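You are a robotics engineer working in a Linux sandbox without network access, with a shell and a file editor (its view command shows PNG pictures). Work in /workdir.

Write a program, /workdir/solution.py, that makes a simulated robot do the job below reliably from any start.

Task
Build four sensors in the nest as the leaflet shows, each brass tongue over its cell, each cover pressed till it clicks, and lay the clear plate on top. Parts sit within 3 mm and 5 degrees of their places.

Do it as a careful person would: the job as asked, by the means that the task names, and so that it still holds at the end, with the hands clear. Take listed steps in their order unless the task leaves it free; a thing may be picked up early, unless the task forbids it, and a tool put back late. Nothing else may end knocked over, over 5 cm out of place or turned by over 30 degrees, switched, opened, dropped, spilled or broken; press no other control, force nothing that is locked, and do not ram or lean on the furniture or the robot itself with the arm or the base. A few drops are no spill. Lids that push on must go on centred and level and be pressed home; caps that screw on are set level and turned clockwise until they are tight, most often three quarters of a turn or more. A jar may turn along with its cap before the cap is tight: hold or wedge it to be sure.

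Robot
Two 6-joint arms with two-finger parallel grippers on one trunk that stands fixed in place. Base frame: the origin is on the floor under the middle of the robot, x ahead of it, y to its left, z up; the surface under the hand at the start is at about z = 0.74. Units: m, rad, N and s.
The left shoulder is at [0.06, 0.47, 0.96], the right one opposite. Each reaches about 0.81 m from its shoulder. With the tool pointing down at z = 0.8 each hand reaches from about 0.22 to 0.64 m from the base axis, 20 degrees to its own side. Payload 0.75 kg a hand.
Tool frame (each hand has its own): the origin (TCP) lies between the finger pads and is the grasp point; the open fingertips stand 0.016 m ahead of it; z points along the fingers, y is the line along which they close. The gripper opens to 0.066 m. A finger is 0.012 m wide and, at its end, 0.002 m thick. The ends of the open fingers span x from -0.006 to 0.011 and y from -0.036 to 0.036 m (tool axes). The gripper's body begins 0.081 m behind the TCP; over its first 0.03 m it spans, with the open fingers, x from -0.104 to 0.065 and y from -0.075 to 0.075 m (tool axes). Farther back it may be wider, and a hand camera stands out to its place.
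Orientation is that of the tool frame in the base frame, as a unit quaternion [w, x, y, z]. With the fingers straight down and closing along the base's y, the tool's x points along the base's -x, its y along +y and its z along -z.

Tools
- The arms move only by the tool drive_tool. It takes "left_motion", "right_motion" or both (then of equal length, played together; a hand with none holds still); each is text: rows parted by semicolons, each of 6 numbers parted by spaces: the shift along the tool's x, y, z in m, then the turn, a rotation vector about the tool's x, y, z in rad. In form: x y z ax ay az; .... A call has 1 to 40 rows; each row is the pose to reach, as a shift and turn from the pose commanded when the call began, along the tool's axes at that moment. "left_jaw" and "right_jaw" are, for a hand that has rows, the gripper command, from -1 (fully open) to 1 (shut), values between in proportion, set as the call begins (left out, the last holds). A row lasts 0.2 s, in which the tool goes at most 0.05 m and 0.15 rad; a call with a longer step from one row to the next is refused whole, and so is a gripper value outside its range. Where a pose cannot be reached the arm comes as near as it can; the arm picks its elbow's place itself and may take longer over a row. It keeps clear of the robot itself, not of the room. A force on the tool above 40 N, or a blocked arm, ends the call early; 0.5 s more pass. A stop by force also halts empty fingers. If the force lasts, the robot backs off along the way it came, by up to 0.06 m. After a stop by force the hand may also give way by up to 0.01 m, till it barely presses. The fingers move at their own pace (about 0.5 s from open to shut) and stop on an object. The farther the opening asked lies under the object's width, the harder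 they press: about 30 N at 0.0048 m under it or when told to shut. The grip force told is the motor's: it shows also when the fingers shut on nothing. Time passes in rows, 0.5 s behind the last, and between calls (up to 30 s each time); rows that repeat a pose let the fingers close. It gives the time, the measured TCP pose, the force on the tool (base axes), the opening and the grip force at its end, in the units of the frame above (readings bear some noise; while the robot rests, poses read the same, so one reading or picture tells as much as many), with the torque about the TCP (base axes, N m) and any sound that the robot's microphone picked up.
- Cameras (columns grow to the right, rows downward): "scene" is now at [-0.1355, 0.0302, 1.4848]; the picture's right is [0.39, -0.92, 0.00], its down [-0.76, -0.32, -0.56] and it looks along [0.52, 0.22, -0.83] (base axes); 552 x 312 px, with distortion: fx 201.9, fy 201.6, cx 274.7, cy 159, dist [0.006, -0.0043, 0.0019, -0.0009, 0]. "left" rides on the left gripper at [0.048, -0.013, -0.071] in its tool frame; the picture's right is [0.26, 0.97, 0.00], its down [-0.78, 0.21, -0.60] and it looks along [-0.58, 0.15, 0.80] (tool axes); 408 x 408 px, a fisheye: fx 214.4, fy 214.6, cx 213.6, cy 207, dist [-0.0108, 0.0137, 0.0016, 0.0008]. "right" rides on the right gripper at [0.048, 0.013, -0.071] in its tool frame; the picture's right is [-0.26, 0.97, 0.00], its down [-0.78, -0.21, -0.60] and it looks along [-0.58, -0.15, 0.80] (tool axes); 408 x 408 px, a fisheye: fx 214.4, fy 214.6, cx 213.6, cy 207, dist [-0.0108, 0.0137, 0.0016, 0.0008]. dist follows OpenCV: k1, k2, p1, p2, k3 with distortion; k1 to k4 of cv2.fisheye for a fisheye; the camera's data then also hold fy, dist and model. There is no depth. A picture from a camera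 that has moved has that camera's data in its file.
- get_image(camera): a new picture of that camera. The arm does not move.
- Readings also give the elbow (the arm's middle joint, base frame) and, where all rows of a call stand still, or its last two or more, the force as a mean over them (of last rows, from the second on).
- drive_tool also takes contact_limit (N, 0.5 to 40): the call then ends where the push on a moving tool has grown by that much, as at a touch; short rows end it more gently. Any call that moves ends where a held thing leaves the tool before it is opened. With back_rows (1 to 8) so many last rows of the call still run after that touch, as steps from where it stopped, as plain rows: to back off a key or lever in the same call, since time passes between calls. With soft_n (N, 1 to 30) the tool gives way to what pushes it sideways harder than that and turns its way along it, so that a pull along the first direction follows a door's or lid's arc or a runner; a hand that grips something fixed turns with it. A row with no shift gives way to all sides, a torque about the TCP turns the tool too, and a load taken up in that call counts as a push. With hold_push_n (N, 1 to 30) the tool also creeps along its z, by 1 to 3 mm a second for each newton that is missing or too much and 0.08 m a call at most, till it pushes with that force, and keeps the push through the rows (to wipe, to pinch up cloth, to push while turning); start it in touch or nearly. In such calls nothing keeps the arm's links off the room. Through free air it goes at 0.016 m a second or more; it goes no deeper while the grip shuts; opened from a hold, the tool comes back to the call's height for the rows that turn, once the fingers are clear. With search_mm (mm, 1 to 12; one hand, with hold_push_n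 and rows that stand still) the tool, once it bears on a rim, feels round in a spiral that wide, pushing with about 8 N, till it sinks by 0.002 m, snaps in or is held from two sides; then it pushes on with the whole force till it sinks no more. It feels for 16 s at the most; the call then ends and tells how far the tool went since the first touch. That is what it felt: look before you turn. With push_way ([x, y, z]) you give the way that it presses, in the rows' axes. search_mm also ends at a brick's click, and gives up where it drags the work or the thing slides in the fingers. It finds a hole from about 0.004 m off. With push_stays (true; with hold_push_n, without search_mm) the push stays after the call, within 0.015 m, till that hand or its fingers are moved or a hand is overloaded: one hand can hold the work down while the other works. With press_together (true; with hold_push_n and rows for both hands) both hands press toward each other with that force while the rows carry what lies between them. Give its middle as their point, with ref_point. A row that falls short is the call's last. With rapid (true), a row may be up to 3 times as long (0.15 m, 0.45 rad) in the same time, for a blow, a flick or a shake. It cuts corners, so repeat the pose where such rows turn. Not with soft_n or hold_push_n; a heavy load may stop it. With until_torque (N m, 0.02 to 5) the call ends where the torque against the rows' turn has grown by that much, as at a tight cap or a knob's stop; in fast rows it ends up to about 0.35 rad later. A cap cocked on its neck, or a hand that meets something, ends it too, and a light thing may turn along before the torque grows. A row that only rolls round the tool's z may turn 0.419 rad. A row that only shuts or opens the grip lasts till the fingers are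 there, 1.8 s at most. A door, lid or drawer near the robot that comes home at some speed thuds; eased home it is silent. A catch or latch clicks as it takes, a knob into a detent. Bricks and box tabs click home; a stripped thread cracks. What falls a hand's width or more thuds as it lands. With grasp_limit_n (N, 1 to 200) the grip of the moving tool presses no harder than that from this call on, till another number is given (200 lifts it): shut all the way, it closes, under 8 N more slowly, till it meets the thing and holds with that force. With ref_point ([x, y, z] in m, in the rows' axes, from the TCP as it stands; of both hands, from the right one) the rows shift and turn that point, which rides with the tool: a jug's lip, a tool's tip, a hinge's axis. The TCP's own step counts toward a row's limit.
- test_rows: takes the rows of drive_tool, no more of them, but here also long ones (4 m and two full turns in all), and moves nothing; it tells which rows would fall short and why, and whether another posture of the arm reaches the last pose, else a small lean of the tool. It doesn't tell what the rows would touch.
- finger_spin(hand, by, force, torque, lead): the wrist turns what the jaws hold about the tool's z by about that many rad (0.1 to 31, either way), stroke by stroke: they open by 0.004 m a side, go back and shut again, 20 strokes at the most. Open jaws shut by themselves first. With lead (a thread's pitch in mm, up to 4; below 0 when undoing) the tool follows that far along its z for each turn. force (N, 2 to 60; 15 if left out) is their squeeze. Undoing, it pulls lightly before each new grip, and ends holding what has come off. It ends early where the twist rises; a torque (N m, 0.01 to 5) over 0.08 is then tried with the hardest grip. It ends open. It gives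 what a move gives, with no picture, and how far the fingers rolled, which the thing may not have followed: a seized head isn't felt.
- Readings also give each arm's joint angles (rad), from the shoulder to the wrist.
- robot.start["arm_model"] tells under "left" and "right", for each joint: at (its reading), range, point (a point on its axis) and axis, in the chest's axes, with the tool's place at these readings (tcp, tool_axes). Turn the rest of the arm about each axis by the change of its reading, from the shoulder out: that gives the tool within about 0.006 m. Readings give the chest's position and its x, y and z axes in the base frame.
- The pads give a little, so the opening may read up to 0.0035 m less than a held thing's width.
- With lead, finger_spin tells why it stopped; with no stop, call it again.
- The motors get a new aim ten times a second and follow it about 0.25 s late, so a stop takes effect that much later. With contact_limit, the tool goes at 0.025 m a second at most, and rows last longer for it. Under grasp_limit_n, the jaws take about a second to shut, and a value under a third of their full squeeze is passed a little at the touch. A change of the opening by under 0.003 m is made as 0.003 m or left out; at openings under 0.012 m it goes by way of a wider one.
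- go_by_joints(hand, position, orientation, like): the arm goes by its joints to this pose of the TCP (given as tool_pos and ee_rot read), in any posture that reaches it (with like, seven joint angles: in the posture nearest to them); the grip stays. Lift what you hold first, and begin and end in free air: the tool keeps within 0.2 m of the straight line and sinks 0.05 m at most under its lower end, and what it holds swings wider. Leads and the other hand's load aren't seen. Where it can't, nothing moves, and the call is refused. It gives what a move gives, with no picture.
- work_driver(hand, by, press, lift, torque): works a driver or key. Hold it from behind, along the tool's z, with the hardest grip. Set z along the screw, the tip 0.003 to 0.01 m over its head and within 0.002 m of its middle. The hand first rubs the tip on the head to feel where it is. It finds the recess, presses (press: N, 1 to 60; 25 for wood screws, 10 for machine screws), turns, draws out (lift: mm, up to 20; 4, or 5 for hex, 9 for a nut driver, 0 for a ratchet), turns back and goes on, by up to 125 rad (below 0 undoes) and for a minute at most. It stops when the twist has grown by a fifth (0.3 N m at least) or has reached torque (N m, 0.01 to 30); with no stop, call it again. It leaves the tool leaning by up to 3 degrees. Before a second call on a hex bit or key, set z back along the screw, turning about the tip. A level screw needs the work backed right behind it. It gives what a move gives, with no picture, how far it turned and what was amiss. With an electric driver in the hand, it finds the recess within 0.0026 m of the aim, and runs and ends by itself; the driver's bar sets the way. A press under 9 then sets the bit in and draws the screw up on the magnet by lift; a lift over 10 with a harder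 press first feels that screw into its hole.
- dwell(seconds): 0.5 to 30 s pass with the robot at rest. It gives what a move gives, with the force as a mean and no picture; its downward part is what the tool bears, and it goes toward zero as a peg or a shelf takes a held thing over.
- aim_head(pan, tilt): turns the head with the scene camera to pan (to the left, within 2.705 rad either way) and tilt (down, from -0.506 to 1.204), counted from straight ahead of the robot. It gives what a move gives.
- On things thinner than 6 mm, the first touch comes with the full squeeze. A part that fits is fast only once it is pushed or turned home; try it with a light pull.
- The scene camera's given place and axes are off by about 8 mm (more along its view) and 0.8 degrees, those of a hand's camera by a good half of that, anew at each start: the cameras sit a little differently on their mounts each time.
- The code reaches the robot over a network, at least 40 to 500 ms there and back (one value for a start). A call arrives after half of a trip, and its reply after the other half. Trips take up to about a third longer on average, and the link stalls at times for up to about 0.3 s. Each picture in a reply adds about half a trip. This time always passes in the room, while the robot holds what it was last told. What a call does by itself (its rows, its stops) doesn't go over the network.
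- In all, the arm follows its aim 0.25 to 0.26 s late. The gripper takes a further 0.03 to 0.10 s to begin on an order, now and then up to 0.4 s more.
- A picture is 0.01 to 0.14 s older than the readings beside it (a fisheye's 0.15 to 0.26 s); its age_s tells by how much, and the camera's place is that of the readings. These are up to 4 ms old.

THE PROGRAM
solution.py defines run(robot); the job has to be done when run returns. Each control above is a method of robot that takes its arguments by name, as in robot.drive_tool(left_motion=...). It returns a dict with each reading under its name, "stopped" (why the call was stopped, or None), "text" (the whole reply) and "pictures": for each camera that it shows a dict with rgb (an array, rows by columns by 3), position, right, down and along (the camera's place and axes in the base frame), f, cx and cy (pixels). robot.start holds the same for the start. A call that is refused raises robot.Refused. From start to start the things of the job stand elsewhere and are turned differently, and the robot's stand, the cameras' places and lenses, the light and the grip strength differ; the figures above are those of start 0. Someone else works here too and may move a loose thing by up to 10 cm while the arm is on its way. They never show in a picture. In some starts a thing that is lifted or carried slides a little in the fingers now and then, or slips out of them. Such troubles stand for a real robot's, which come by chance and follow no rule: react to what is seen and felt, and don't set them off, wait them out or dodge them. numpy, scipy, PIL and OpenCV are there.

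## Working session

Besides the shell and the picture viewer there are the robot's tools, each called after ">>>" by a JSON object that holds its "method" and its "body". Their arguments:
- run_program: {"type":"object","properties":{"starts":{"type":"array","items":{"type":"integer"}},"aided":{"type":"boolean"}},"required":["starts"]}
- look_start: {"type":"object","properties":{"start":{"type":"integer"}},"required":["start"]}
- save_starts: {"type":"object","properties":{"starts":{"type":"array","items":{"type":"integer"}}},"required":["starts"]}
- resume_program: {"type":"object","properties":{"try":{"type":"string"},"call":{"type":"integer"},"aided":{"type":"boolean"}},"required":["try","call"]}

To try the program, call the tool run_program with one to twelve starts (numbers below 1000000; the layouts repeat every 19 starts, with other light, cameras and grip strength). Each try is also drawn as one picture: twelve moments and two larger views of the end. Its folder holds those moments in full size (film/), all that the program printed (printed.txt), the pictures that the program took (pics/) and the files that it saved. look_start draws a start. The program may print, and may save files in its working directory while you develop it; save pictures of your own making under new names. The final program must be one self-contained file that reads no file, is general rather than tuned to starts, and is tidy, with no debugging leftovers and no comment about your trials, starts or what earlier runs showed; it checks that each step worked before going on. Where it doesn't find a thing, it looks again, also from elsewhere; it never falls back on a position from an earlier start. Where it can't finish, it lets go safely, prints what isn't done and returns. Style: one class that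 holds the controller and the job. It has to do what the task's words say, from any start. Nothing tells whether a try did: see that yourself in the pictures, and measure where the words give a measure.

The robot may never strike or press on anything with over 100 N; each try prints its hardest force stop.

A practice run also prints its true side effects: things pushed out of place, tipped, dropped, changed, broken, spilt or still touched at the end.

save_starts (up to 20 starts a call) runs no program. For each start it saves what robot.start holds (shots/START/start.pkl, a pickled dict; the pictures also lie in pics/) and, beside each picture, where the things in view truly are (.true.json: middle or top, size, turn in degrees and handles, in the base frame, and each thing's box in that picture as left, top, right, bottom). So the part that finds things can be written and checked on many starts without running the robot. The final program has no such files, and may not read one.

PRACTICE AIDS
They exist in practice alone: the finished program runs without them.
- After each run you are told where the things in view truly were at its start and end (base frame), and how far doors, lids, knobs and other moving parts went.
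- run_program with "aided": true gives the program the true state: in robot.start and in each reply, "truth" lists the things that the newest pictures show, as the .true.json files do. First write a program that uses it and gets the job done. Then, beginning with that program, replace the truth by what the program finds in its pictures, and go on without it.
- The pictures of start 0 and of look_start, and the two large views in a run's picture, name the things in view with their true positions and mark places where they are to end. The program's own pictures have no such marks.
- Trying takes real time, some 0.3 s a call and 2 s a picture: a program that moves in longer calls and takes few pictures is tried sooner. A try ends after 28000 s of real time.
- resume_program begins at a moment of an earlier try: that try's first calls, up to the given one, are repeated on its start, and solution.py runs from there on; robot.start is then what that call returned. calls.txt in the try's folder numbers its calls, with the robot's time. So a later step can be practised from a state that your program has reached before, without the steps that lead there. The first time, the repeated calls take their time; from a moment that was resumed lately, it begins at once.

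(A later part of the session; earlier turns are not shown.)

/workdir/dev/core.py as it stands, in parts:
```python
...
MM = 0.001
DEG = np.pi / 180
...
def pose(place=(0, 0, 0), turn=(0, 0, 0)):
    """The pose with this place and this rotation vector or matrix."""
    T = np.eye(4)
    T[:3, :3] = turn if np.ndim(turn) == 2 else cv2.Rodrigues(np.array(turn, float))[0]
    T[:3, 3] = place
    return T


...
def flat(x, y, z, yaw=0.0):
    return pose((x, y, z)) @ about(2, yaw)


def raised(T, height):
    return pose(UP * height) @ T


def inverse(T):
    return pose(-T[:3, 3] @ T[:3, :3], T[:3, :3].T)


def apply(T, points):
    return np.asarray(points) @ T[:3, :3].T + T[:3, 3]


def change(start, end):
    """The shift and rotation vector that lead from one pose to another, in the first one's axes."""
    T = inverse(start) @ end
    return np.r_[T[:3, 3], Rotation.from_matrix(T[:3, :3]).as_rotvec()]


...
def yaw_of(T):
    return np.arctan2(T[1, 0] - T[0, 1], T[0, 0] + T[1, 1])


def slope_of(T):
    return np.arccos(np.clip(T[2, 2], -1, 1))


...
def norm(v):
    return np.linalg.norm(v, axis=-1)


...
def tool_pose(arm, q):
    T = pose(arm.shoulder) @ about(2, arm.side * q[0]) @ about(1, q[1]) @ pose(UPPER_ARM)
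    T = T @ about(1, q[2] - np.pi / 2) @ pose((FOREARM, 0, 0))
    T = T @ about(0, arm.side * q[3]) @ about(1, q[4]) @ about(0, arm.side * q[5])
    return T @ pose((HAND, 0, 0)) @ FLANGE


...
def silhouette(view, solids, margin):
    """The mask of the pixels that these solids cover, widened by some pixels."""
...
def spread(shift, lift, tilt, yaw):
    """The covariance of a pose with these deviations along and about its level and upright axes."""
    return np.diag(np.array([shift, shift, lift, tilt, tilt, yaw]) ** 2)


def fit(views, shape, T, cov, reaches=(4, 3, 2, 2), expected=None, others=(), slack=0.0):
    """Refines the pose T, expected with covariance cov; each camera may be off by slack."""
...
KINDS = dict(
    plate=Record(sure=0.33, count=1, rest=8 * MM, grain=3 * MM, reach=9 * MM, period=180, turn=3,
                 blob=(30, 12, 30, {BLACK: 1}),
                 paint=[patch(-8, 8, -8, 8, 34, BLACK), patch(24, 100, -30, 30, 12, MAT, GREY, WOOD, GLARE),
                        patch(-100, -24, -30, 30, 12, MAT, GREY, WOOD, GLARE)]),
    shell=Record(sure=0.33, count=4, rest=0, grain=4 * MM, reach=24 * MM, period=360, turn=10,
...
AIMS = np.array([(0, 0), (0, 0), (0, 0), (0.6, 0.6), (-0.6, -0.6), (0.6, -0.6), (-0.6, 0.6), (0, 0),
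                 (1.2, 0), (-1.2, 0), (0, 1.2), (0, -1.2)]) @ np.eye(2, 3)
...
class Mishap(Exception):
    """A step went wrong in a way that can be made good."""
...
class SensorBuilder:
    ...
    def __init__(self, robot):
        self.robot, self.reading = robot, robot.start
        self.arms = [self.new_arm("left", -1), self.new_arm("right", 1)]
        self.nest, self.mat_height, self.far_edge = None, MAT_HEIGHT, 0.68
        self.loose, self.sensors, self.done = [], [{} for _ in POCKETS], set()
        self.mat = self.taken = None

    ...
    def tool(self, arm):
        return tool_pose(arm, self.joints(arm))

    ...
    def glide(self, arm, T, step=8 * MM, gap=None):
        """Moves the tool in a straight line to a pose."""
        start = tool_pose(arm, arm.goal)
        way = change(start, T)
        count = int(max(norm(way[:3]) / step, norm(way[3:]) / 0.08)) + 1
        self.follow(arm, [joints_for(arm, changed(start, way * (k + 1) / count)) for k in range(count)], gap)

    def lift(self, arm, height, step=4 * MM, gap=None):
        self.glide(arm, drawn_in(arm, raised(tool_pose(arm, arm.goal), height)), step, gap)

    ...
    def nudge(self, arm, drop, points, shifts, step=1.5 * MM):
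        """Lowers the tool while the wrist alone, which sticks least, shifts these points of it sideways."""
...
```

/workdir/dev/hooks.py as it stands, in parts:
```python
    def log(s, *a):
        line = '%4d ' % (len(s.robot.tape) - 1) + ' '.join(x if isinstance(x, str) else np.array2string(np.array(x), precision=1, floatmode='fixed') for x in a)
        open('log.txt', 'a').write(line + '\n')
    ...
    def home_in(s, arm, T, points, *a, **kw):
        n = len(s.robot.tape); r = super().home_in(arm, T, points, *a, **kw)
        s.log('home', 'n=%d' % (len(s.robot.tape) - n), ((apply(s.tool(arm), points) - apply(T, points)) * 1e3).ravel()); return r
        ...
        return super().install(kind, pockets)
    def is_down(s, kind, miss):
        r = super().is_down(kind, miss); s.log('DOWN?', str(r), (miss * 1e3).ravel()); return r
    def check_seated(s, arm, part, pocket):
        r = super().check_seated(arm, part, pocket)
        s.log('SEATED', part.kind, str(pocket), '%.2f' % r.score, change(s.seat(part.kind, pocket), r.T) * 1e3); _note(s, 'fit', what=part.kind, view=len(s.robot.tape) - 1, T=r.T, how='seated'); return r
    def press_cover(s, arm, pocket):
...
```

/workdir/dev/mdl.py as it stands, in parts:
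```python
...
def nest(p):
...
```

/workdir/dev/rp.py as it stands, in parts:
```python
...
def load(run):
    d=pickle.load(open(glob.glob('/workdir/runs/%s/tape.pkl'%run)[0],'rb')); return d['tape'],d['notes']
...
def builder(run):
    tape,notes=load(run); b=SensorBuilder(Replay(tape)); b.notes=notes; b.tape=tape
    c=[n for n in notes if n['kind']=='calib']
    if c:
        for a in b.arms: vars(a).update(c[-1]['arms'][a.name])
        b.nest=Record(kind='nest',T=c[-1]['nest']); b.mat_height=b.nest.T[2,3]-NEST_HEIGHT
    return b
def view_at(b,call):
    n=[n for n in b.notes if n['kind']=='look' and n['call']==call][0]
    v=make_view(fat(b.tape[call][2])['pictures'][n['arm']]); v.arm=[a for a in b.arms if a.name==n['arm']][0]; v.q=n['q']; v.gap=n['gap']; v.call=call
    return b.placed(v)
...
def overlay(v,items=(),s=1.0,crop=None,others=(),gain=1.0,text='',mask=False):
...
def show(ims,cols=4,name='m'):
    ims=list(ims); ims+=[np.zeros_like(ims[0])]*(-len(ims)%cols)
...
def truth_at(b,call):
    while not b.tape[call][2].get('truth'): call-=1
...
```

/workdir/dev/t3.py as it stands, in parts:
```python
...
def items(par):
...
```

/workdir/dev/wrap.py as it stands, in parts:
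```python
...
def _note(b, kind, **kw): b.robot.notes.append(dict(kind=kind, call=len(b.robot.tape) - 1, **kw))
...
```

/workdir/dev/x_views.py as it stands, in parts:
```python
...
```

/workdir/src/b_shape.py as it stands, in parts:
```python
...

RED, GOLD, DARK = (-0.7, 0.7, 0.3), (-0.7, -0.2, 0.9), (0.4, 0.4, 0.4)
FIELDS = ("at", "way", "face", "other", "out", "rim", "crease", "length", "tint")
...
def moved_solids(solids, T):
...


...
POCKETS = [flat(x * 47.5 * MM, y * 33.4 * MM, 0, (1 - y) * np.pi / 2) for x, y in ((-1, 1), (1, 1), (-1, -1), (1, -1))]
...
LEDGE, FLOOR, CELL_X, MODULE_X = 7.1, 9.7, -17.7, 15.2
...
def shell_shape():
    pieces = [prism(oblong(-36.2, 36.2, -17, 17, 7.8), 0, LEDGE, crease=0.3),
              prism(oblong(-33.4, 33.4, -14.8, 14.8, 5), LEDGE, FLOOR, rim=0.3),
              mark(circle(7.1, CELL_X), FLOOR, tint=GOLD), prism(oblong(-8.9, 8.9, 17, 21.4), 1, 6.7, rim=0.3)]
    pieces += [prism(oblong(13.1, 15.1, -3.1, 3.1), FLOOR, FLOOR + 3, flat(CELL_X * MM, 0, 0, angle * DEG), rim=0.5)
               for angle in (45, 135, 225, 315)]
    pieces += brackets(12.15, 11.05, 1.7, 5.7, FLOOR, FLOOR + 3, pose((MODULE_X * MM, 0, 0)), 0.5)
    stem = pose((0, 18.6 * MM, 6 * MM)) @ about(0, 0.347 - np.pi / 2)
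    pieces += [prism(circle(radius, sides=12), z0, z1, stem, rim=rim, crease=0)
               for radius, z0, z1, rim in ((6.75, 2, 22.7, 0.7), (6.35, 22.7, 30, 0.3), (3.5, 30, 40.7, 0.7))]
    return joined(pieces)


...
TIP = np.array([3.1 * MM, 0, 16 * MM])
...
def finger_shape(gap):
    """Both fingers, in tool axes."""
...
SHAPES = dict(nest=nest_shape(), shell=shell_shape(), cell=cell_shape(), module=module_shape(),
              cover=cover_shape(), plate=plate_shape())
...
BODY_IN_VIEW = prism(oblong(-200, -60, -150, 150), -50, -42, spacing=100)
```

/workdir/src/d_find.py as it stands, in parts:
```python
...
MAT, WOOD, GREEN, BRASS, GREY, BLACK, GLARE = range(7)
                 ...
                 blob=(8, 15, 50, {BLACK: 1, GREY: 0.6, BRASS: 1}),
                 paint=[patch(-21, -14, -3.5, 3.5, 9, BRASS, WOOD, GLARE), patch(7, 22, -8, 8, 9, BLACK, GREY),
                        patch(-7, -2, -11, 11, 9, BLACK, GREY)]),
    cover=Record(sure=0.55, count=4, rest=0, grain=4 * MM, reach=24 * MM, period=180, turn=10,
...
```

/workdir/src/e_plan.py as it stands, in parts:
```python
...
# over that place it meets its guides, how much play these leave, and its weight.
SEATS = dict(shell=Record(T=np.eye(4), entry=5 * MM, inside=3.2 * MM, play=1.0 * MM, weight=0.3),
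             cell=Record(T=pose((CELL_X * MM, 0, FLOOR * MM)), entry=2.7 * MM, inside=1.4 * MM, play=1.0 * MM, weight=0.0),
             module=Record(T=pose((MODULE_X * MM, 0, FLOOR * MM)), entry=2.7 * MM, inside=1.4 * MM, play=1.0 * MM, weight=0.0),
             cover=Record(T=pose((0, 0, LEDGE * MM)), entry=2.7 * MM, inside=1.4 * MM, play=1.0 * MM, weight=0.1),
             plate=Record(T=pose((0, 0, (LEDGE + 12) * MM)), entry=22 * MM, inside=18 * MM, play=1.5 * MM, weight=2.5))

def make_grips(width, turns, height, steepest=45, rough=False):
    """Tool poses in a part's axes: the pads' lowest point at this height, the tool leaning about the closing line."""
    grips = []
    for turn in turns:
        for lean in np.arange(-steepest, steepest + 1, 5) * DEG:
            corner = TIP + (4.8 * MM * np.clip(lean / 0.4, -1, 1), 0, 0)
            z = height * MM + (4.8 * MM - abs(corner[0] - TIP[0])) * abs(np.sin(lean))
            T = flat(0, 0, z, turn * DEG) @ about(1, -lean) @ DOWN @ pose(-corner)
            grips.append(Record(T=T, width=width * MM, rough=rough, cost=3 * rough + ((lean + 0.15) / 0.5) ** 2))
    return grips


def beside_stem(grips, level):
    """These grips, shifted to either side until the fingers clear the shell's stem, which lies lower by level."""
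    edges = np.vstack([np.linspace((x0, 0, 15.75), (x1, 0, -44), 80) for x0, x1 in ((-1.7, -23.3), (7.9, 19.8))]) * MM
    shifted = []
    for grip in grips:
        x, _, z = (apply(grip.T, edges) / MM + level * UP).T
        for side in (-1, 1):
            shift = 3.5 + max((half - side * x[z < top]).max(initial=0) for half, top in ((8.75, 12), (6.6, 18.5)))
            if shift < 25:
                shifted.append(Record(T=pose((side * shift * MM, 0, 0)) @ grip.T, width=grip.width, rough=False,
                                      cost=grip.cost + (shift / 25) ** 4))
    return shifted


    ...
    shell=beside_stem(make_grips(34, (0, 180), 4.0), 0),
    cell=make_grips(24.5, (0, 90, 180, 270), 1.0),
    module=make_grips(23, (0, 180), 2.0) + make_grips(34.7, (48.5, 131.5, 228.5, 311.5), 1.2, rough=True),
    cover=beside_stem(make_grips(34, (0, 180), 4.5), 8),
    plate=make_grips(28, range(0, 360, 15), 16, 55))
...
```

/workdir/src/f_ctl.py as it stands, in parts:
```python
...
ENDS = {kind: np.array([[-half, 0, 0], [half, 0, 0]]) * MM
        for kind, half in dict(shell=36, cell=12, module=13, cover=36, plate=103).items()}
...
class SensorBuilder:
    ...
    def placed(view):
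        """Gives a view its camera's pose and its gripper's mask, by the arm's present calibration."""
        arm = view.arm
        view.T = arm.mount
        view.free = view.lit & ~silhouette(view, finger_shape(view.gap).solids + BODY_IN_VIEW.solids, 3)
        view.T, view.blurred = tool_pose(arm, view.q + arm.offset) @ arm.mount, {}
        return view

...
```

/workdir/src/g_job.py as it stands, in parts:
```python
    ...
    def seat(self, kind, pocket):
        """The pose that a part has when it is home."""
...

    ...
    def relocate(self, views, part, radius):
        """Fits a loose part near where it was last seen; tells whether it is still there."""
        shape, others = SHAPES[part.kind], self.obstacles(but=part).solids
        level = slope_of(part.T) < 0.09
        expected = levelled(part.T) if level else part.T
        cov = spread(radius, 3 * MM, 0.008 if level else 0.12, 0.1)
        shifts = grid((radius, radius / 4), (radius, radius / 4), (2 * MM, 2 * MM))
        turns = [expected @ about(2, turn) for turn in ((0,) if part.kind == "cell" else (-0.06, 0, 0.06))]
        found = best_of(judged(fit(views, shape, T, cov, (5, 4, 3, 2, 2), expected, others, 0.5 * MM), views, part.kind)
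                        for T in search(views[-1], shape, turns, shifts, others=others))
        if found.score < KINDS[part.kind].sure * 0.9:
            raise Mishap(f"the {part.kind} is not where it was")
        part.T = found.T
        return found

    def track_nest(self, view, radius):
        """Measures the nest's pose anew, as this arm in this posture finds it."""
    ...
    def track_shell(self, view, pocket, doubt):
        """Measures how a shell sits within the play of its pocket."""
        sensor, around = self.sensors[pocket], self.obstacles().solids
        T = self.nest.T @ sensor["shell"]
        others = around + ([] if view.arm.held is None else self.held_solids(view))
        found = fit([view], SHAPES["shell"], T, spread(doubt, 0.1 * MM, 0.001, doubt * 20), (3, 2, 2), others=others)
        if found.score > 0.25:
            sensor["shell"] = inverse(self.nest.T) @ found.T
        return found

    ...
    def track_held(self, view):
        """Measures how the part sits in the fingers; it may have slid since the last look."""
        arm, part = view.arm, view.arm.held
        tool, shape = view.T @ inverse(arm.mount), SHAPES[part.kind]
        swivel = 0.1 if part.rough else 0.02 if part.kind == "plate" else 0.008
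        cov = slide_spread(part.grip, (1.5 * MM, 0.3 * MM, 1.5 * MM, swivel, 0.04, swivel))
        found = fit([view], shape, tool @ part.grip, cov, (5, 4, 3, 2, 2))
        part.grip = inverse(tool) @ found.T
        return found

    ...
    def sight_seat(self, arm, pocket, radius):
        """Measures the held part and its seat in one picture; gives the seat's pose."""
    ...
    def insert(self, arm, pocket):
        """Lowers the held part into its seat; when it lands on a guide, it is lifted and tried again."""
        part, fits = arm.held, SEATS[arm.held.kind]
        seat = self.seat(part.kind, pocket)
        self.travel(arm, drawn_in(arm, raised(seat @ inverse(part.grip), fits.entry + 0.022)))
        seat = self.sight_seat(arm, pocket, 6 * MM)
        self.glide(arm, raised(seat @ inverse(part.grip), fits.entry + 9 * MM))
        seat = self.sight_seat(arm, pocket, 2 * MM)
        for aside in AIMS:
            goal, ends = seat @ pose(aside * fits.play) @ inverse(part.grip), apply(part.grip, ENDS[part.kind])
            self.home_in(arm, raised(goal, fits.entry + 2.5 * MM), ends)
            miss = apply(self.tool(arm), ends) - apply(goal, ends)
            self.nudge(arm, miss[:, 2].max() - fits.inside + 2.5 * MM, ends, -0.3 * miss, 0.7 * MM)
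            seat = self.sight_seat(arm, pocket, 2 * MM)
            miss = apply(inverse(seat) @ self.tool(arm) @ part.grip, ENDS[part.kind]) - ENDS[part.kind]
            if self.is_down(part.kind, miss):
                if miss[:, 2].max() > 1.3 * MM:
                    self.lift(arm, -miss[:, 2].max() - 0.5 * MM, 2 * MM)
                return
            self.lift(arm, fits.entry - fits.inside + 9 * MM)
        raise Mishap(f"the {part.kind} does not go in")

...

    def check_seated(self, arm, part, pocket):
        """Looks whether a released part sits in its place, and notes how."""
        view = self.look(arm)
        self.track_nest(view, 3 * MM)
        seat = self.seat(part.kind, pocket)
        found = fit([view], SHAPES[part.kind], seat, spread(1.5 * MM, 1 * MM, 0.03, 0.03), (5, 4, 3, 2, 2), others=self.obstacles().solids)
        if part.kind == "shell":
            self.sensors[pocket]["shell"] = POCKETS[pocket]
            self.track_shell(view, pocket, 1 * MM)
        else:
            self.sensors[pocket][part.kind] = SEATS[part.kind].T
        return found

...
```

View /workdir/tmp/m.png

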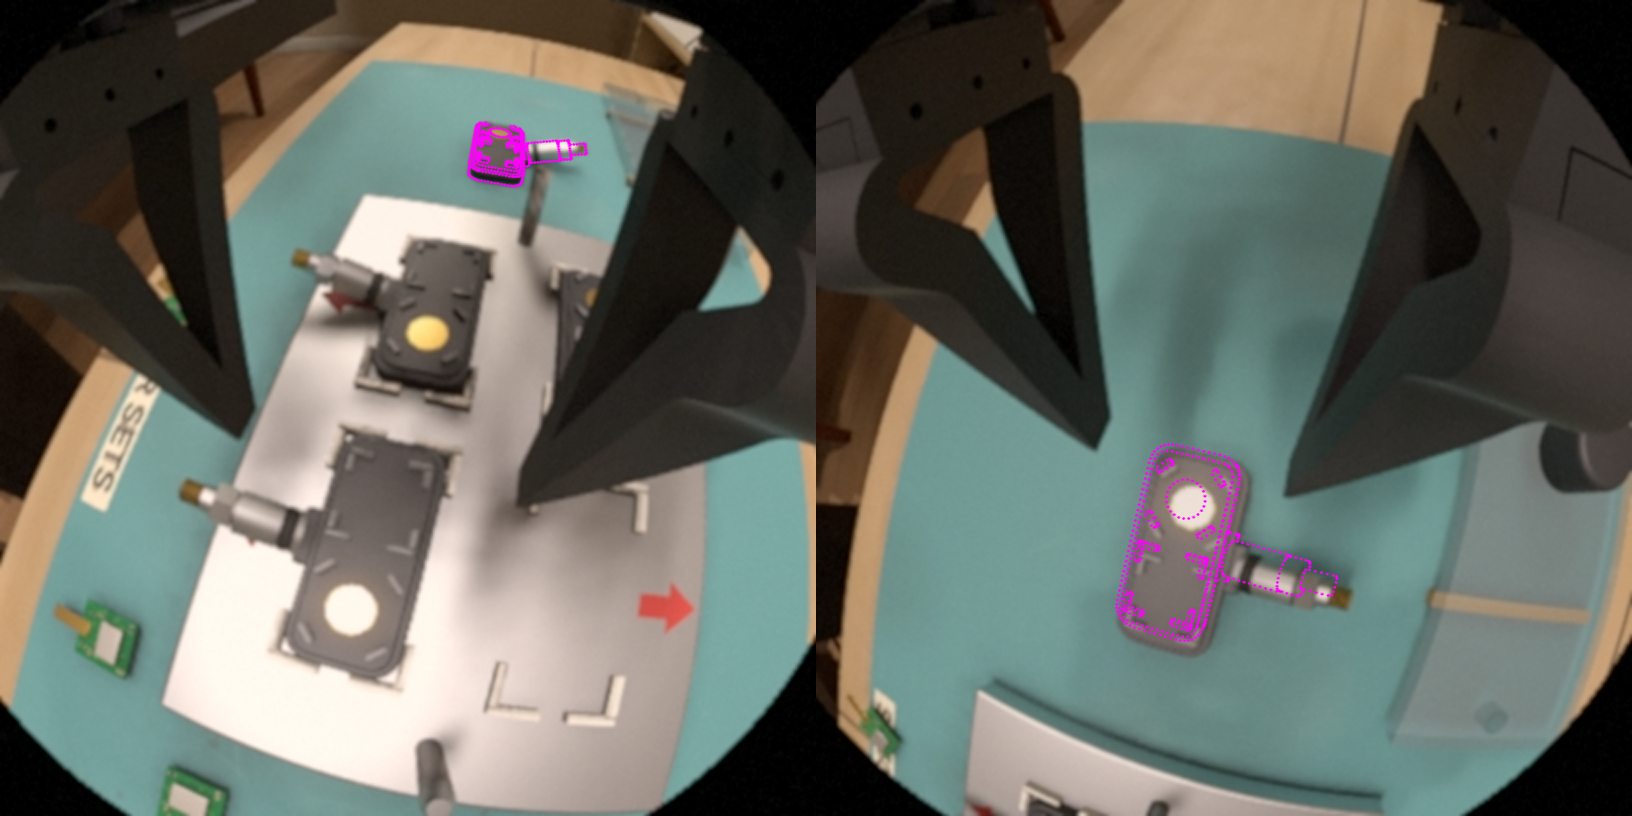

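```bash
cd /workdir; python3 - <<'E'
s=open('src/b_shape.py').read()
s=s.replace('RED, GOLD, DARK = (-0.7, 0.7, 0.3), (-0.7, -0.2, 0.9), (0.4, 0.4, 0.4)','RED, GOLD, SHINY, DARK = (-0.7, 0.7, 0.3), (-0.7, -0.2, 0.9), (-0.8, -0.3, 0.4), (0.4, 0.4, 0.4)')
s=s.replace('FLOOR, tint=GOLD)','FLOOR, tint=SHINY)')
open('src/b_shape.py','w').write(s)
s=open('src/g_job.py').read()
s=s.replace('''        found = fit([view], shape, tool @ part.grip, cov, (5, 4, 3, 2, 2))
''','''        between = Record(**{**vars(view), "free": view.between, "blurred": {}})
        fingers = moved_solids(finger_shape(part.width).solids, tool)
        found = fit([between], shape, tool @ part.grip, cov, (5, 4, 3, 2, 2), others=fingers)
''')
s=s.replace('''        found = fit([view], SHAPES["shell"], T, spread(doubt, 0.1 * MM, 0.001, doubt * 20), (3, 2, 2), others=others)
        if found.score > 0.25:
            sensor["shell"] = inverse(self.nest.T) @ found.T
''','''        found = fit([view], SHAPES["shell"], T, spread(doubt, 0.2 * MM, 0.002, doubt * 20), (3, 2, 2), others=others)
        if found.score > 0.25:
            within = inverse(self.nest.T) @ found.T
            sensor["shell"] = flat(*within[:2, 3], 0, yaw_of(within))
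''')
open('src/g_job.py','w').write(s)
s=open('src/f_ctl.py').read()
s=s.replace('''        view.free = view.lit & ~silhouette(view, finger_shape(view.gap).solids + BODY_IN_VIEW.solids, 3)
''','''        view.between = view.lit & ~silhouette(view, BODY_IN_VIEW.solids, 3)
        view.free = view.between & ~silhouette(view, finger_shape(view.gap).solids, 3)
''')
open('src/f_ctl.py','w').write(s)
s=open('src/d_find.py').read()
s=s.replace('3.5, 3.5, 9, BRASS','3.5, 3.5, FLOOR, BRASS').replace('-8, 8, 9, BLACK','-8, 8, FLOOR, BLACK').replace('-11, 11, 9, BLACK','-11, 11, FLOOR, BLACK')
open('src/d_find.py','w').write(s)
E
python3 dev/build.py dev/hooks.py dev/x_views.py; cd dev; cat > v15.py <<'E'
from rp import *
np.set_printoptions(precision=1,floatmode='fixed')
for run in sys.argv[1:]:
    b=builder(run); F=[n for n in b.notes if n['kind']=='fit']; grip=None; last=-99
    for n in F:
        if n['how']!='held': continue
        m=[x for x in F if x['view']==n['view'] and x['how']=='nest'][0]
        v=view_at(b,n['view']); kind=n['what']
        if n['view']-last>12: grip=n['grip']
        last=n['view']
        b.nest.T=m['T']; b.sensors=[{k:(flat(*T[:2,3],0,yaw_of(T)) if k=='shell' else T) for k,T in x.items()} for x in m['sensors']]
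        v.arm.held=Record(kind=kind,grip=grip,rough=False,width=dict(shell=.034,cell=.0245,module=.023,cover=.034,plate=.028)[kind])
        r=b.track_held(v); grip=v.arm.held.grip; b.track_nest(v,2*MM)
        pk=min(range(4),key=lambda k:norm((b.nest.T@POCKETS[k])[:2,3]-r.T[:2,3]))
        if kind not in('shell','plate'): b.track_shell(v,pk,.3*MM)
        miss=apply(inverse(b.seat(kind,pk))@r.T,ENDS[kind])-ENDS[kind]
        t=min([x for x in truth_at(b,n['view']) if x.kind==kind],key=lambda x:norm(x.T[:3,3]-r.T[:3,3]))
        if miss[:,2].max()<.008: print(run,n['view'],kind,'%.2f'%r.score,miss.ravel()*1e3,'true z %.1f tilt %d'%((t.T[2,3]-.765-SEATS[kind].T[2,3])*1e3,t.tilt),'est tilt %.1f'%(slope_of(inverse(b.nest.T)@r.T)/DEG),'grip z %.1f'%(grip[2,3]*1e3), 'toolz %.1f nestz %.1f'%((v.T@inverse(v.arm.mount))[2,3]*1e3,apply(b.nest.T,POCKETS[pk][:3,3])[2]*1e3))
        v.arm.held=None
E
python3 v15.py 013_start5 013_start0
```

```text
1497 lines
013_start5 76 shell 0.47 [ 0.3 -0.1  3.6  0.3 -0.3  4.2] true z 2.0 tilt 0 est tilt 0.5 grip z 18.3 toolz 786.2 nestz 764.2
013_start5 82 shell 0.44 [0.5 0.6 3.2 0.5 0.7 3.9] true z 2.0 tilt 0 est tilt 0.6 grip z 18.4 toolz 786.0 nestz 764.4
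013_start5 91 shell 0.48 [-0.3 -0.6  3.0 -0.3 -0.9  3.3] true z 2.0 tilt 0 est tilt 0.3 grip z 18.4 toolz 786.3 nestz 765.1
013_start5 100 shell 0.47 [0.0 0.3 4.0 0.0 0.6 4.9] true z 2.0 tilt 1 est tilt 0.7 grip z 18.3 toolz 786.8 nestz 764.4
013_start5 106 shell 0.49 [-0.7 -0.4  3.4 -0.7 -0.3  4.0] true z 2.0 tilt 0 est tilt 0.5 grip z 18.4 toolz 785.9 nestz 764.0
013_start5 111 shell 0.45 [ 0.5 -0.4  3.4  0.5 -0.2  4.3] true z 2.0 tilt 1 est tilt 0.8 grip z 18.4 toolz 786.2 nestz 764.2
013_start5 119 shell 0.45 [0.9 0.4 1.4 0.9 0.4 2.1] true z 1.0 tilt 1 est tilt 0.6 grip z 18.4 toolz 784.8 nestz 765.1
013_start5 150 shell 0.52 [0.2 0.6 2.2 0.2 0.9 1.5] true z 1.0 tilt 1 est tilt 0.8 grip z 23.3 toolz 787.1 nestz 765.3
013_start5 176 shell 0.51 [-0.1  0.0  3.5 -0.2 -0.5  2.0] true z 1.0 tilt 0 est tilt 1.4 grip z 25.8 toolz 787.9 nestz 764.7
013_start5 202 shell 0.52 [-0.5 -0.0  0.6 -0.5  0.8  1.5] true z 0.0 tilt 0 est tilt 0.8 grip z 30.6 toolz 786.4 nestz 765.0
013_start5 256 cell 0.71 [ 0.1 -1.0  2.5  0.0 -1.0  1.0] true z 2.8 tilt 6 est tilt 3.8 grip z 17.3 toolz 792.6 nestz 764.6
013_start5 263 cell 0.67 [-0.1  0.4  2.3 -0.1  0.4  0.6] true z 1.8 tilt 6 est tilt 4.0 grip z 17.4 toolz 792.0 nestz 764.2
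013_start5 269 cell 0.68 [-0.4  0.7  2.4 -0.5  0.8  0.5] true z 1.8 tilt 6 est tilt 4.4 grip z 17.4 toolz 792.2 nestz 764.4
013_start5 275 cell 0.68 [0.3 0.0 2.4 0.3 0.1 0.8] true z 1.8 tilt 5 est tilt 3.8 grip z 17.3 toolz 792.2 nestz 764.4
013_start5 280 cell 0.70 [-0.3 -0.2  2.6 -0.4 -0.2  0.9] true z 2.8 tilt 6 est tilt 4.1 grip z 17.2 toolz 792.4 nestz 764.6
013_start5 288 cell 0.67 [ 0.5 -0.3  2.4  0.5 -0.2  0.8] true z 1.8 tilt 6 est tilt 3.9 grip z 17.2 toolz 791.8 nestz 764.1
013_start5 296 cell 0.65 [ 0.5 -0.2  2.5  0.4 -0.2  1.0] true z 1.8 tilt 5 est tilt 3.5 grip z 17.1 toolz 791.7 nestz 763.9
013_start5 301 cell 0.68 [ 0.5 -0.3  2.6  0.5 -0.2  1.0] true z 2.8 tilt 5 est tilt 3.7 grip z 17.1 toolz 792.5 nestz 764.6
013_start5 307 cell 0.68 [ 3.3 -1.7  5.7  3.2 -1.5  4.3] true z 4.8 tilt 5 est tilt 3.4 grip z 16.8 toolz 794.5 nestz 763.8
013_start5 313 cell 0.69 [-0.2 -0.7  2.8 -0.3 -0.6  1.0] true z 1.8 tilt 6 est tilt 4.3 grip z 17.0 toolz 791.7 nestz 763.9
013_start5 318 cell 0.68 [0.3 0.1 2.6 0.2 0.2 1.0] true z 1.8 tilt 5 est tilt 4.0 grip z 17.1 toolz 791.9 nestz 764.1
013_start5 326 cell 0.69 [ 0.3 -0.2  2.4  0.3 -0.2  0.9] true z 1.8 tilt 5 est tilt 3.8 grip z 17.2 toolz 791.8 nestz 764.0
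013_start0 78 shell 0.42 [-0.5  0.2  3.8 -0.5 -0.2  4.0] true z 2.0 tilt 0 est tilt 0.3 grip z 21.0 toolz 788.9 nestz 765.7
013_start0 83 shell 0.41 [0.4 0.2 3.9 0.4 0.1 4.5] true z 3.0 tilt 0 est tilt 0.5 grip z 20.9 toolz 788.8 nestz 765.6
013_start0 88 shell 0.41 [ 0.0  0.0  0.8  0.0 -0.2  1.4] true z 0.0 tilt 0 est tilt 0.5 grip z 21.0 toolz 786.1 nestz 766.0
013_start0 115 shell 0.43 [ 0.3 -0.2  0.4  0.3 -0.1  0.3] true z 0.0 tilt 0 est tilt 0.6 grip z 22.9 toolz 785.5 nestz 766.7
013_start0 141 shell 0.41 [ 0.0 -0.4  1.2  0.0  0.1  0.6] true z 0.0 tilt 0 est tilt 0.7 grip z 22.6 toolz 785.9 nestz 766.0
```

```bash
cd /workdir/dev; cat > v16.py <<'E'
from rp import *
np.set_printoptions(precision=1,floatmode='fixed')
b=builder('013_start5'); F=[n for n in b.notes if n['kind']=='fit']
A={a.name:a for a in b.arms}
for n in b.notes:
    if n['kind']=='move' and 70<=n['call']<=121 or n['kind']=='move' and 252<n['call']<270:
        a=A[n['arm']]; z=lambda q:apply(tool_pose(a,q),TIP)[2]*1e3
        print(n['call'],'n',n['n'],'goal z %.1f got %.1f cmd %.1f'%(z(n['goal']),z(n['q']),z(n['cmd'])),'F',np.array(b.tape[n['call']][2][a.name+'_ft_force']))
for c in (76,119,150,176,202):
    n=[x for x in F if x['view']==c and x['how']=='held'][0]; print(c,apply(inverse(n['grip']),[[-.0017,0,.016],[.0079,0,.016]]).ravel()*1e3)
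ims=[overlay(view_at(b,c),[],s=2.5,crop=((214,190),100),gain=1.5,text=str(c)) for c in (76,100,119)]
show(ims,3)
E
python3 v16.py
```

```text
71 n 2 goal z 781.4 got 780.2 cmd 788.9 F [-4.2  5.9  2.0]
73 n 3 goal z 777.3 got 774.3 cmd 784.8 F [ 3.6 -4.1  2.1]
74 n 1 goal z 777.3 got 774.1 cmd 784.8 F [ 3.6 -3.9  1.0]
75 n 10 goal z 770.9 got 770.3 cmd 778.3 F [-9.0 10.8  4.2]
77 n 3 goal z 781.7 got 781.3 cmd 808.9 F [ 2.8 -1.9 -5.5]
78 n 4 goal z 776.6 got 775.1 cmd 784.0 F [-3.6  6.2  2.7]
79 n 1 goal z 776.7 got 773.8 cmd 785.4 F [-9.3 11.7  1.7]
80 n 1 goal z 776.8 got 773.9 cmd 786.4 F [ 4.7 -6.3 -0.2]
81 n 10 goal z 770.0 got 770.1 cmd 777.5 F [-7.0 10.0  5.3]
83 n 3 goal z 780.8 got 781.0 cmd 808.1 F [ 6.9 -6.7 -4.9]
84 n 4 goal z 775.9 got 775.2 cmd 783.3 F [-1.2  1.7  3.0]
85 n 1 goal z 774.8 got 773.4 cmd 782.2 F [-4.6  5.3  2.1]
86 n 1 goal z 774.8 got 772.5 cmd 783.3 F [-5.0  6.3  1.6]
87 n 2 goal z 776.4 got 776.5 cmd 801.5 F [ 10.3 -12.6  -5.3]
88 n 2 goal z 774.0 got 771.7 cmd 781.5 F [-9.1 12.0  3.1]
89 n 2 goal z 776.4 got 774.6 cmd 802.3 F [ 4.6 -5.6 -5.1]
90 n 11 goal z 768.8 got 770.4 cmd 776.2 F [-2.2  1.8  3.4]
92 n 3 goal z 779.6 got 778.7 cmd 806.8 F [ 3.0 -4.1 -5.4]
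93 n 3 goal z 776.0 got 776.4 cmd 783.4 F [-2.9  3.8  2.1]
94 n 2 goal z 773.8 got 772.4 cmd 781.2 F [-4.7  3.5  2.6]
95 n 2 goal z 775.4 got 776.2 cmd 800.5 F [-0.8  1.5 -3.4]
96 n 2 goal z 773.3 got 773.2 cmd 780.7 F [ 0.9 -1.3  3.1]
97 n 1 goal z 773.3 got 770.4 cmd 780.7 F [ 2.2 -2.1  1.8]
98 n 3 goal z 777.0 got 776.0 cmd 804.1 F [ 4.1 -5.3 -3.9]
99 n 13 goal z 768.0 got 770.9 cmd 775.4 F [-3.9  5.8  6.7]
101 n 3 goal z 778.8 got 780.8 cmd 805.9 F [ 11.4 -14.9  -4.2]
102 n 4 goal z 774.1 got 772.8 cmd 781.4 F [ 2.3 -2.8  2.8]
103 n 1 goal z 774.2 got 772.5 cmd 784.8 F [-10.9  12.2   1.7]
104 n 2 goal z 775.8 got 774.9 cmd 801.2 F [  7.9 -10.4  -4.7]
105 n 12 goal z 767.9 got 770.0 cmd 775.4 F [-11.7  14.1   7.3]
107 n 3 goal z 778.7 got 777.6 cmd 806.0 F [ 0.3  0.2 -5.3]
108 n 3 goal z 775.4 got 774.5 cmd 783.1 F [-3.6  4.5  3.1]
109 n 1 goal z 775.5 got 772.9 cmd 784.0 F [ 0.2 -0.6  2.1]
110 n 10 goal z 768.9 got 770.2 cmd 776.3 F [ 0.9 -0.6  5.3]
112 n 3 goal z 779.7 got 778.5 cmd 806.8 F [ 1.7 -2.7 -6.3]
113 n 3 goal z 776.2 got 775.3 cmd 783.7 F [-1.7  1.4  1.6]
114 n 1 goal z 774.8 got 773.8 cmd 782.2 F [ 0.0 -1.4  2.0]
115 n 1 goal z 774.8 got 772.3 cmd 782.2 F [ 3.0 -2.6  2.2]
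116 n 2 goal z 776.4 got 776.3 cmd 801.5 F [ 11.9 -14.6  -4.5]
117 n 2 goal z 774.1 got 772.9 cmd 781.5 F [-3.8  3.6  1.2]
118 n 9 goal z 768.0 got 768.8 cmd 775.4 F [-6.5  6.7  4.5]
120 n 2 goal z 764.6 got 767.9 cmd 772.0 F [-5.9  8.2  7.3]
253 n 3 goal z 781.1 got 779.8 cmd 787.8 F [-5.0 -6.9  2.5]
254 n 1 goal z 781.1 got 778.1 cmd 790.3 F [ 0.0 -1.5  0.1]
255 n 8 goal z 775.8 got 777.3 cmd 782.5 F [-0.5 -1.1  3.9]
257 n 3 goal z 786.1 got 788.6 cmd 811.6 F [12.9 14.7 -4.1]
258 n 4 goal z 780.7 got 781.4 cmd 787.3 F [-0.7 -0.7  2.5]
259 n 1 goal z 780.7 got 778.6 cmd 792.6 F [ 6.7  9.8 -0.8]
260 n 2 goal z 782.7 got 782.9 cmd 807.4 F [ 1.7  2.4 -4.1]
261 n 2 goal z 780.4 got 781.3 cmd 787.1 F [ 0.3 -0.1  2.8]
262 n 12 goal z 772.5 got 776.7 cmd 779.1 F [-4.9 -6.5  7.6]
264 n 3 goal z 782.8 got 783.0 cmd 808.2 F [ 0.1 -0.9 -5.1]
265 n 2 goal z 780.1 got 777.3 cmd 787.1 F [6.5 7.5 1.2]
266 n 2 goal z 782.8 got 783.2 cmd 808.2 F [ 6.4  7.3 -5.5]
267 n 2 goal z 780.0 got 779.0 cmd 787.0 F [-3.8 -5.7  1.6]
268 n 10 goal z 773.7 got 776.9 cmd 780.3 F [-4.8 -5.9  9.5]
76 [-22.9  -0.1   2.4 -13.3  -0.1   2.5]
119 [-23.0  -0.1   2.4 -13.4  -0.1   2.5]
150 [-20.7  -0.0   4.0 -11.3  -0.0   5.6]
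176 [20.5 -0.2  4.8 11.2 -0.2  7.3]
202 [-20.2  -0.1   5.8 -11.7  -0.1  10.3]
```

View /workdir/tmp/m.png

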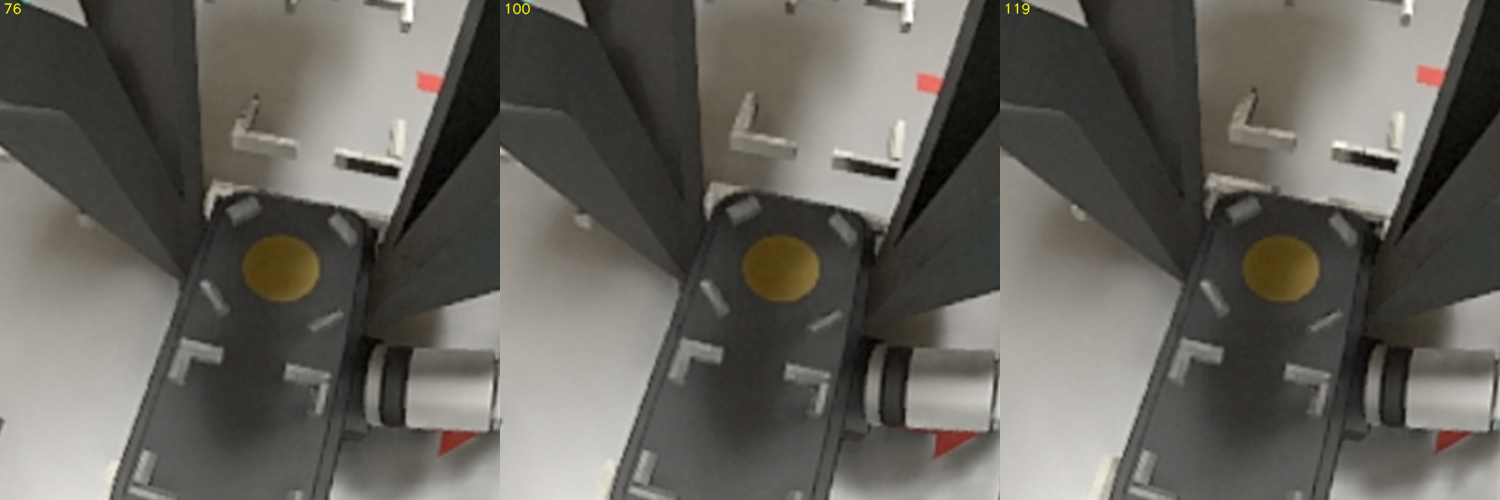

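```bash
cd /workdir; python3 - <<'E'
s=open('src/e_plan.py').read()
a=s.index('SEATS = dict'); b=s.index('def make_grips')
s=s[:a]+'''SEATS = dict(shell=Record(T=np.eye(4), entry=5 * MM, play=1.5 * MM, weight=0.3),
             cell=Record(T=pose((CELL_X * MM, 0, FLOOR * MM)), entry=3 * MM, play=1.0 * MM, weight=0.0),
             module=Record(T=pose((MODULE_X * MM, 0, FLOOR * MM)), entry=3 * MM, play=1.0 * MM, weight=0.0),
             cover=Record(T=pose((0, 0, LEDGE * MM)), entry=3 * MM, play=1.0 * MM, weight=0.1),
             plate=Record(T=pose((0, 0, (LEDGE + 12) * MM)), entry=23 * MM, play=1.5 * MM, weight=2.5))


'''+s[b:]
s=s.replace('((8.75, 12), (6.6, 18.5))','((8.9, 8), (6.75, 18.5))').replace('4.5), 8),','4.5), LEDGE),').replace('(0, 90, 180, 270), 1.0)','(0, 90, 180, 270), 1.3)')
open('src/e_plan.py','w').write(s)
s=open('src/g_job.py').read()
a=s.index('        for aside in AIMS:'); b=s.index('    def check_seated')
s=s[:a]+'''        for attempt, aside in enumerate(AIMS):
            goal, ends = seat @ pose(aside * fits.play) @ inverse(part.grip), apply(part.grip, ENDS[part.kind])
            self.home_in(arm, raised(goal, fits.entry + 2.5 * MM), ends)
            miss = apply(self.tool(arm), ends) - apply(goal, ends)
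            self.nudge(arm, min(miss[:, 2].max() + 1.5 * MM, 0.014), ends, -0.3 * miss, 0.7 * MM)
            seat = self.sight_seat(arm, pocket, 2 * MM)
            miss = apply(inverse(seat) @ self.tool(arm) @ part.grip, ENDS[part.kind]) - ENDS[part.kind]
            if self.is_down(part.kind, miss, attempt):
                if miss[:, 2].max() > 1.3 * MM:
                    self.lift(arm, -miss[:, 2].max() - 0.5 * MM, 2 * MM)
                return
            self.lift(arm, 11 * MM)
            self.glide(arm, raised(seat @ inverse(part.grip), fits.entry + 9 * MM))
        raise Mishap(f"the {part.kind} does not go in")

    def is_down(self, kind, miss, attempt):
        if kind == "plate":
            return miss[:, 2].max() < SEATS[kind].entry - 5 * MM
        return miss[:, 2].max() / SEATS[kind].entry + np.abs(miss[:, :2]).max() / SEATS[kind].play / 3 < 0.85 + 0.04 * attempt

'''+s[b:]
s=s.replace('found.score < KINDS[part.kind].sure * 0.9','found.score < KINDS[part.kind].sure * 0.75')
open('src/g_job.py','w').write(s)
s=open('dev/hooks.py').read()
s=s.replace('''    def is_down(s, kind, miss):
        r = super().is_down(kind, miss); s.log('DOWN?', str(r), (miss * 1e3).ravel()); return r
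''','''    def is_down(s, kind, miss, attempt):
        r = super().is_down(kind, miss, attempt); s.log('DOWN?', str(r), (miss * 1e3).ravel(), s.true(kind)); return r
    def true(s, kind, T=None):
        arm = [a for a in s.arms if not a.parked][0]
        p = (s.tool(arm) @ arm.held.grip if T is None else T)[:3, 3]
        L = [r['truth'] for _, _, r in s.robot.tape[-6:] if r.get('truth')]
        L = [t for t in (L[-1] if L else []) if kind in t['name']]
        if not L: return ''
        t = min(L, key=lambda t: norm(np.array(t['centre'])[:2] - p[:2]))
        if norm(np.array(t['centre'])[:2] - p[:2]) > .04: return ''
        return 'TRUE z %.1f..%.1f tilt %d' % (*(np.array(t['foot_top_z']) * 1e3 - 765 - SEATS[kind].T[2, 3] * 1e3), t['tilt'])
''')
s=s.replace("change(s.seat(part.kind, pocket), r.T) * 1e3);","change(s.seat(part.kind, pocket), r.T) * 1e3, s.true(part.kind, r.T));")
open('dev/hooks.py','w').write(s)
E
cat > dev/resume.py <<'E'
"""python3 dev/resume.py RUN [CALL]  -> lists checkpoints or writes dev/x_resume.py"""
import sys,pickle,base64,zlib
sys.path.insert(0,'/workdir/dev')
st=pickle.load(open('/workdir/runs/%s/tape.pkl'%sys.argv[1],'rb'))['states']
if len(sys.argv)<3:
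    for c,s in st.items(): d=pickle.loads(s); print(c,sum(len(x) for x in d['sensors']),end=' | ')
else:
    blob=base64.b64encode(zlib.compress(st[int(sys.argv[2])])).decode()
    open('/workdir/dev/x_resume.py','w').write('''    def __init__(s, robot):
        import base64, zlib
        s.robot, s.reading = robot, robot.start; vars(s).update(_pk.loads(zlib.decompress(base64.b64decode("%s")))); s.recent = []
        _note(s, 'calib', arms={a.name: dict(offset=a.offset.copy(), mount=a.mount, seen_mount=a.seen_mount) for a in s.arms}, nest=s.nest.T, rms=0)
    def get_bearings(s): return []
    def take_stock(s, views): pass
'''%blob)
E
cat dev/build.py; python3 dev/build.py dev/hooks.py dev/x_views.py; python3 dev/resume.py 013_start5
```

```text
import glob,sys,os
core=''.join(open(f).read() for f in sorted(glob.glob('/workdir/src/[a-z]_*.py')))
open('/workdir/dev/core.py','w').write(core)
if 'final' not in sys.argv:
    w=open('/workdir/dev/wrap.py').read()
    core+=w.replace('#DEVHOOKS',''.join(open(f).read() for f in sys.argv[1:]))
open('/workdir/solution.py','w').write(core); compile(core,'solution.py','exec'); print(len(core.splitlines()),'lines')
1509 lines
54 0 | 124 1 | 155 2 | 181 3 | 234 4 | 
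```

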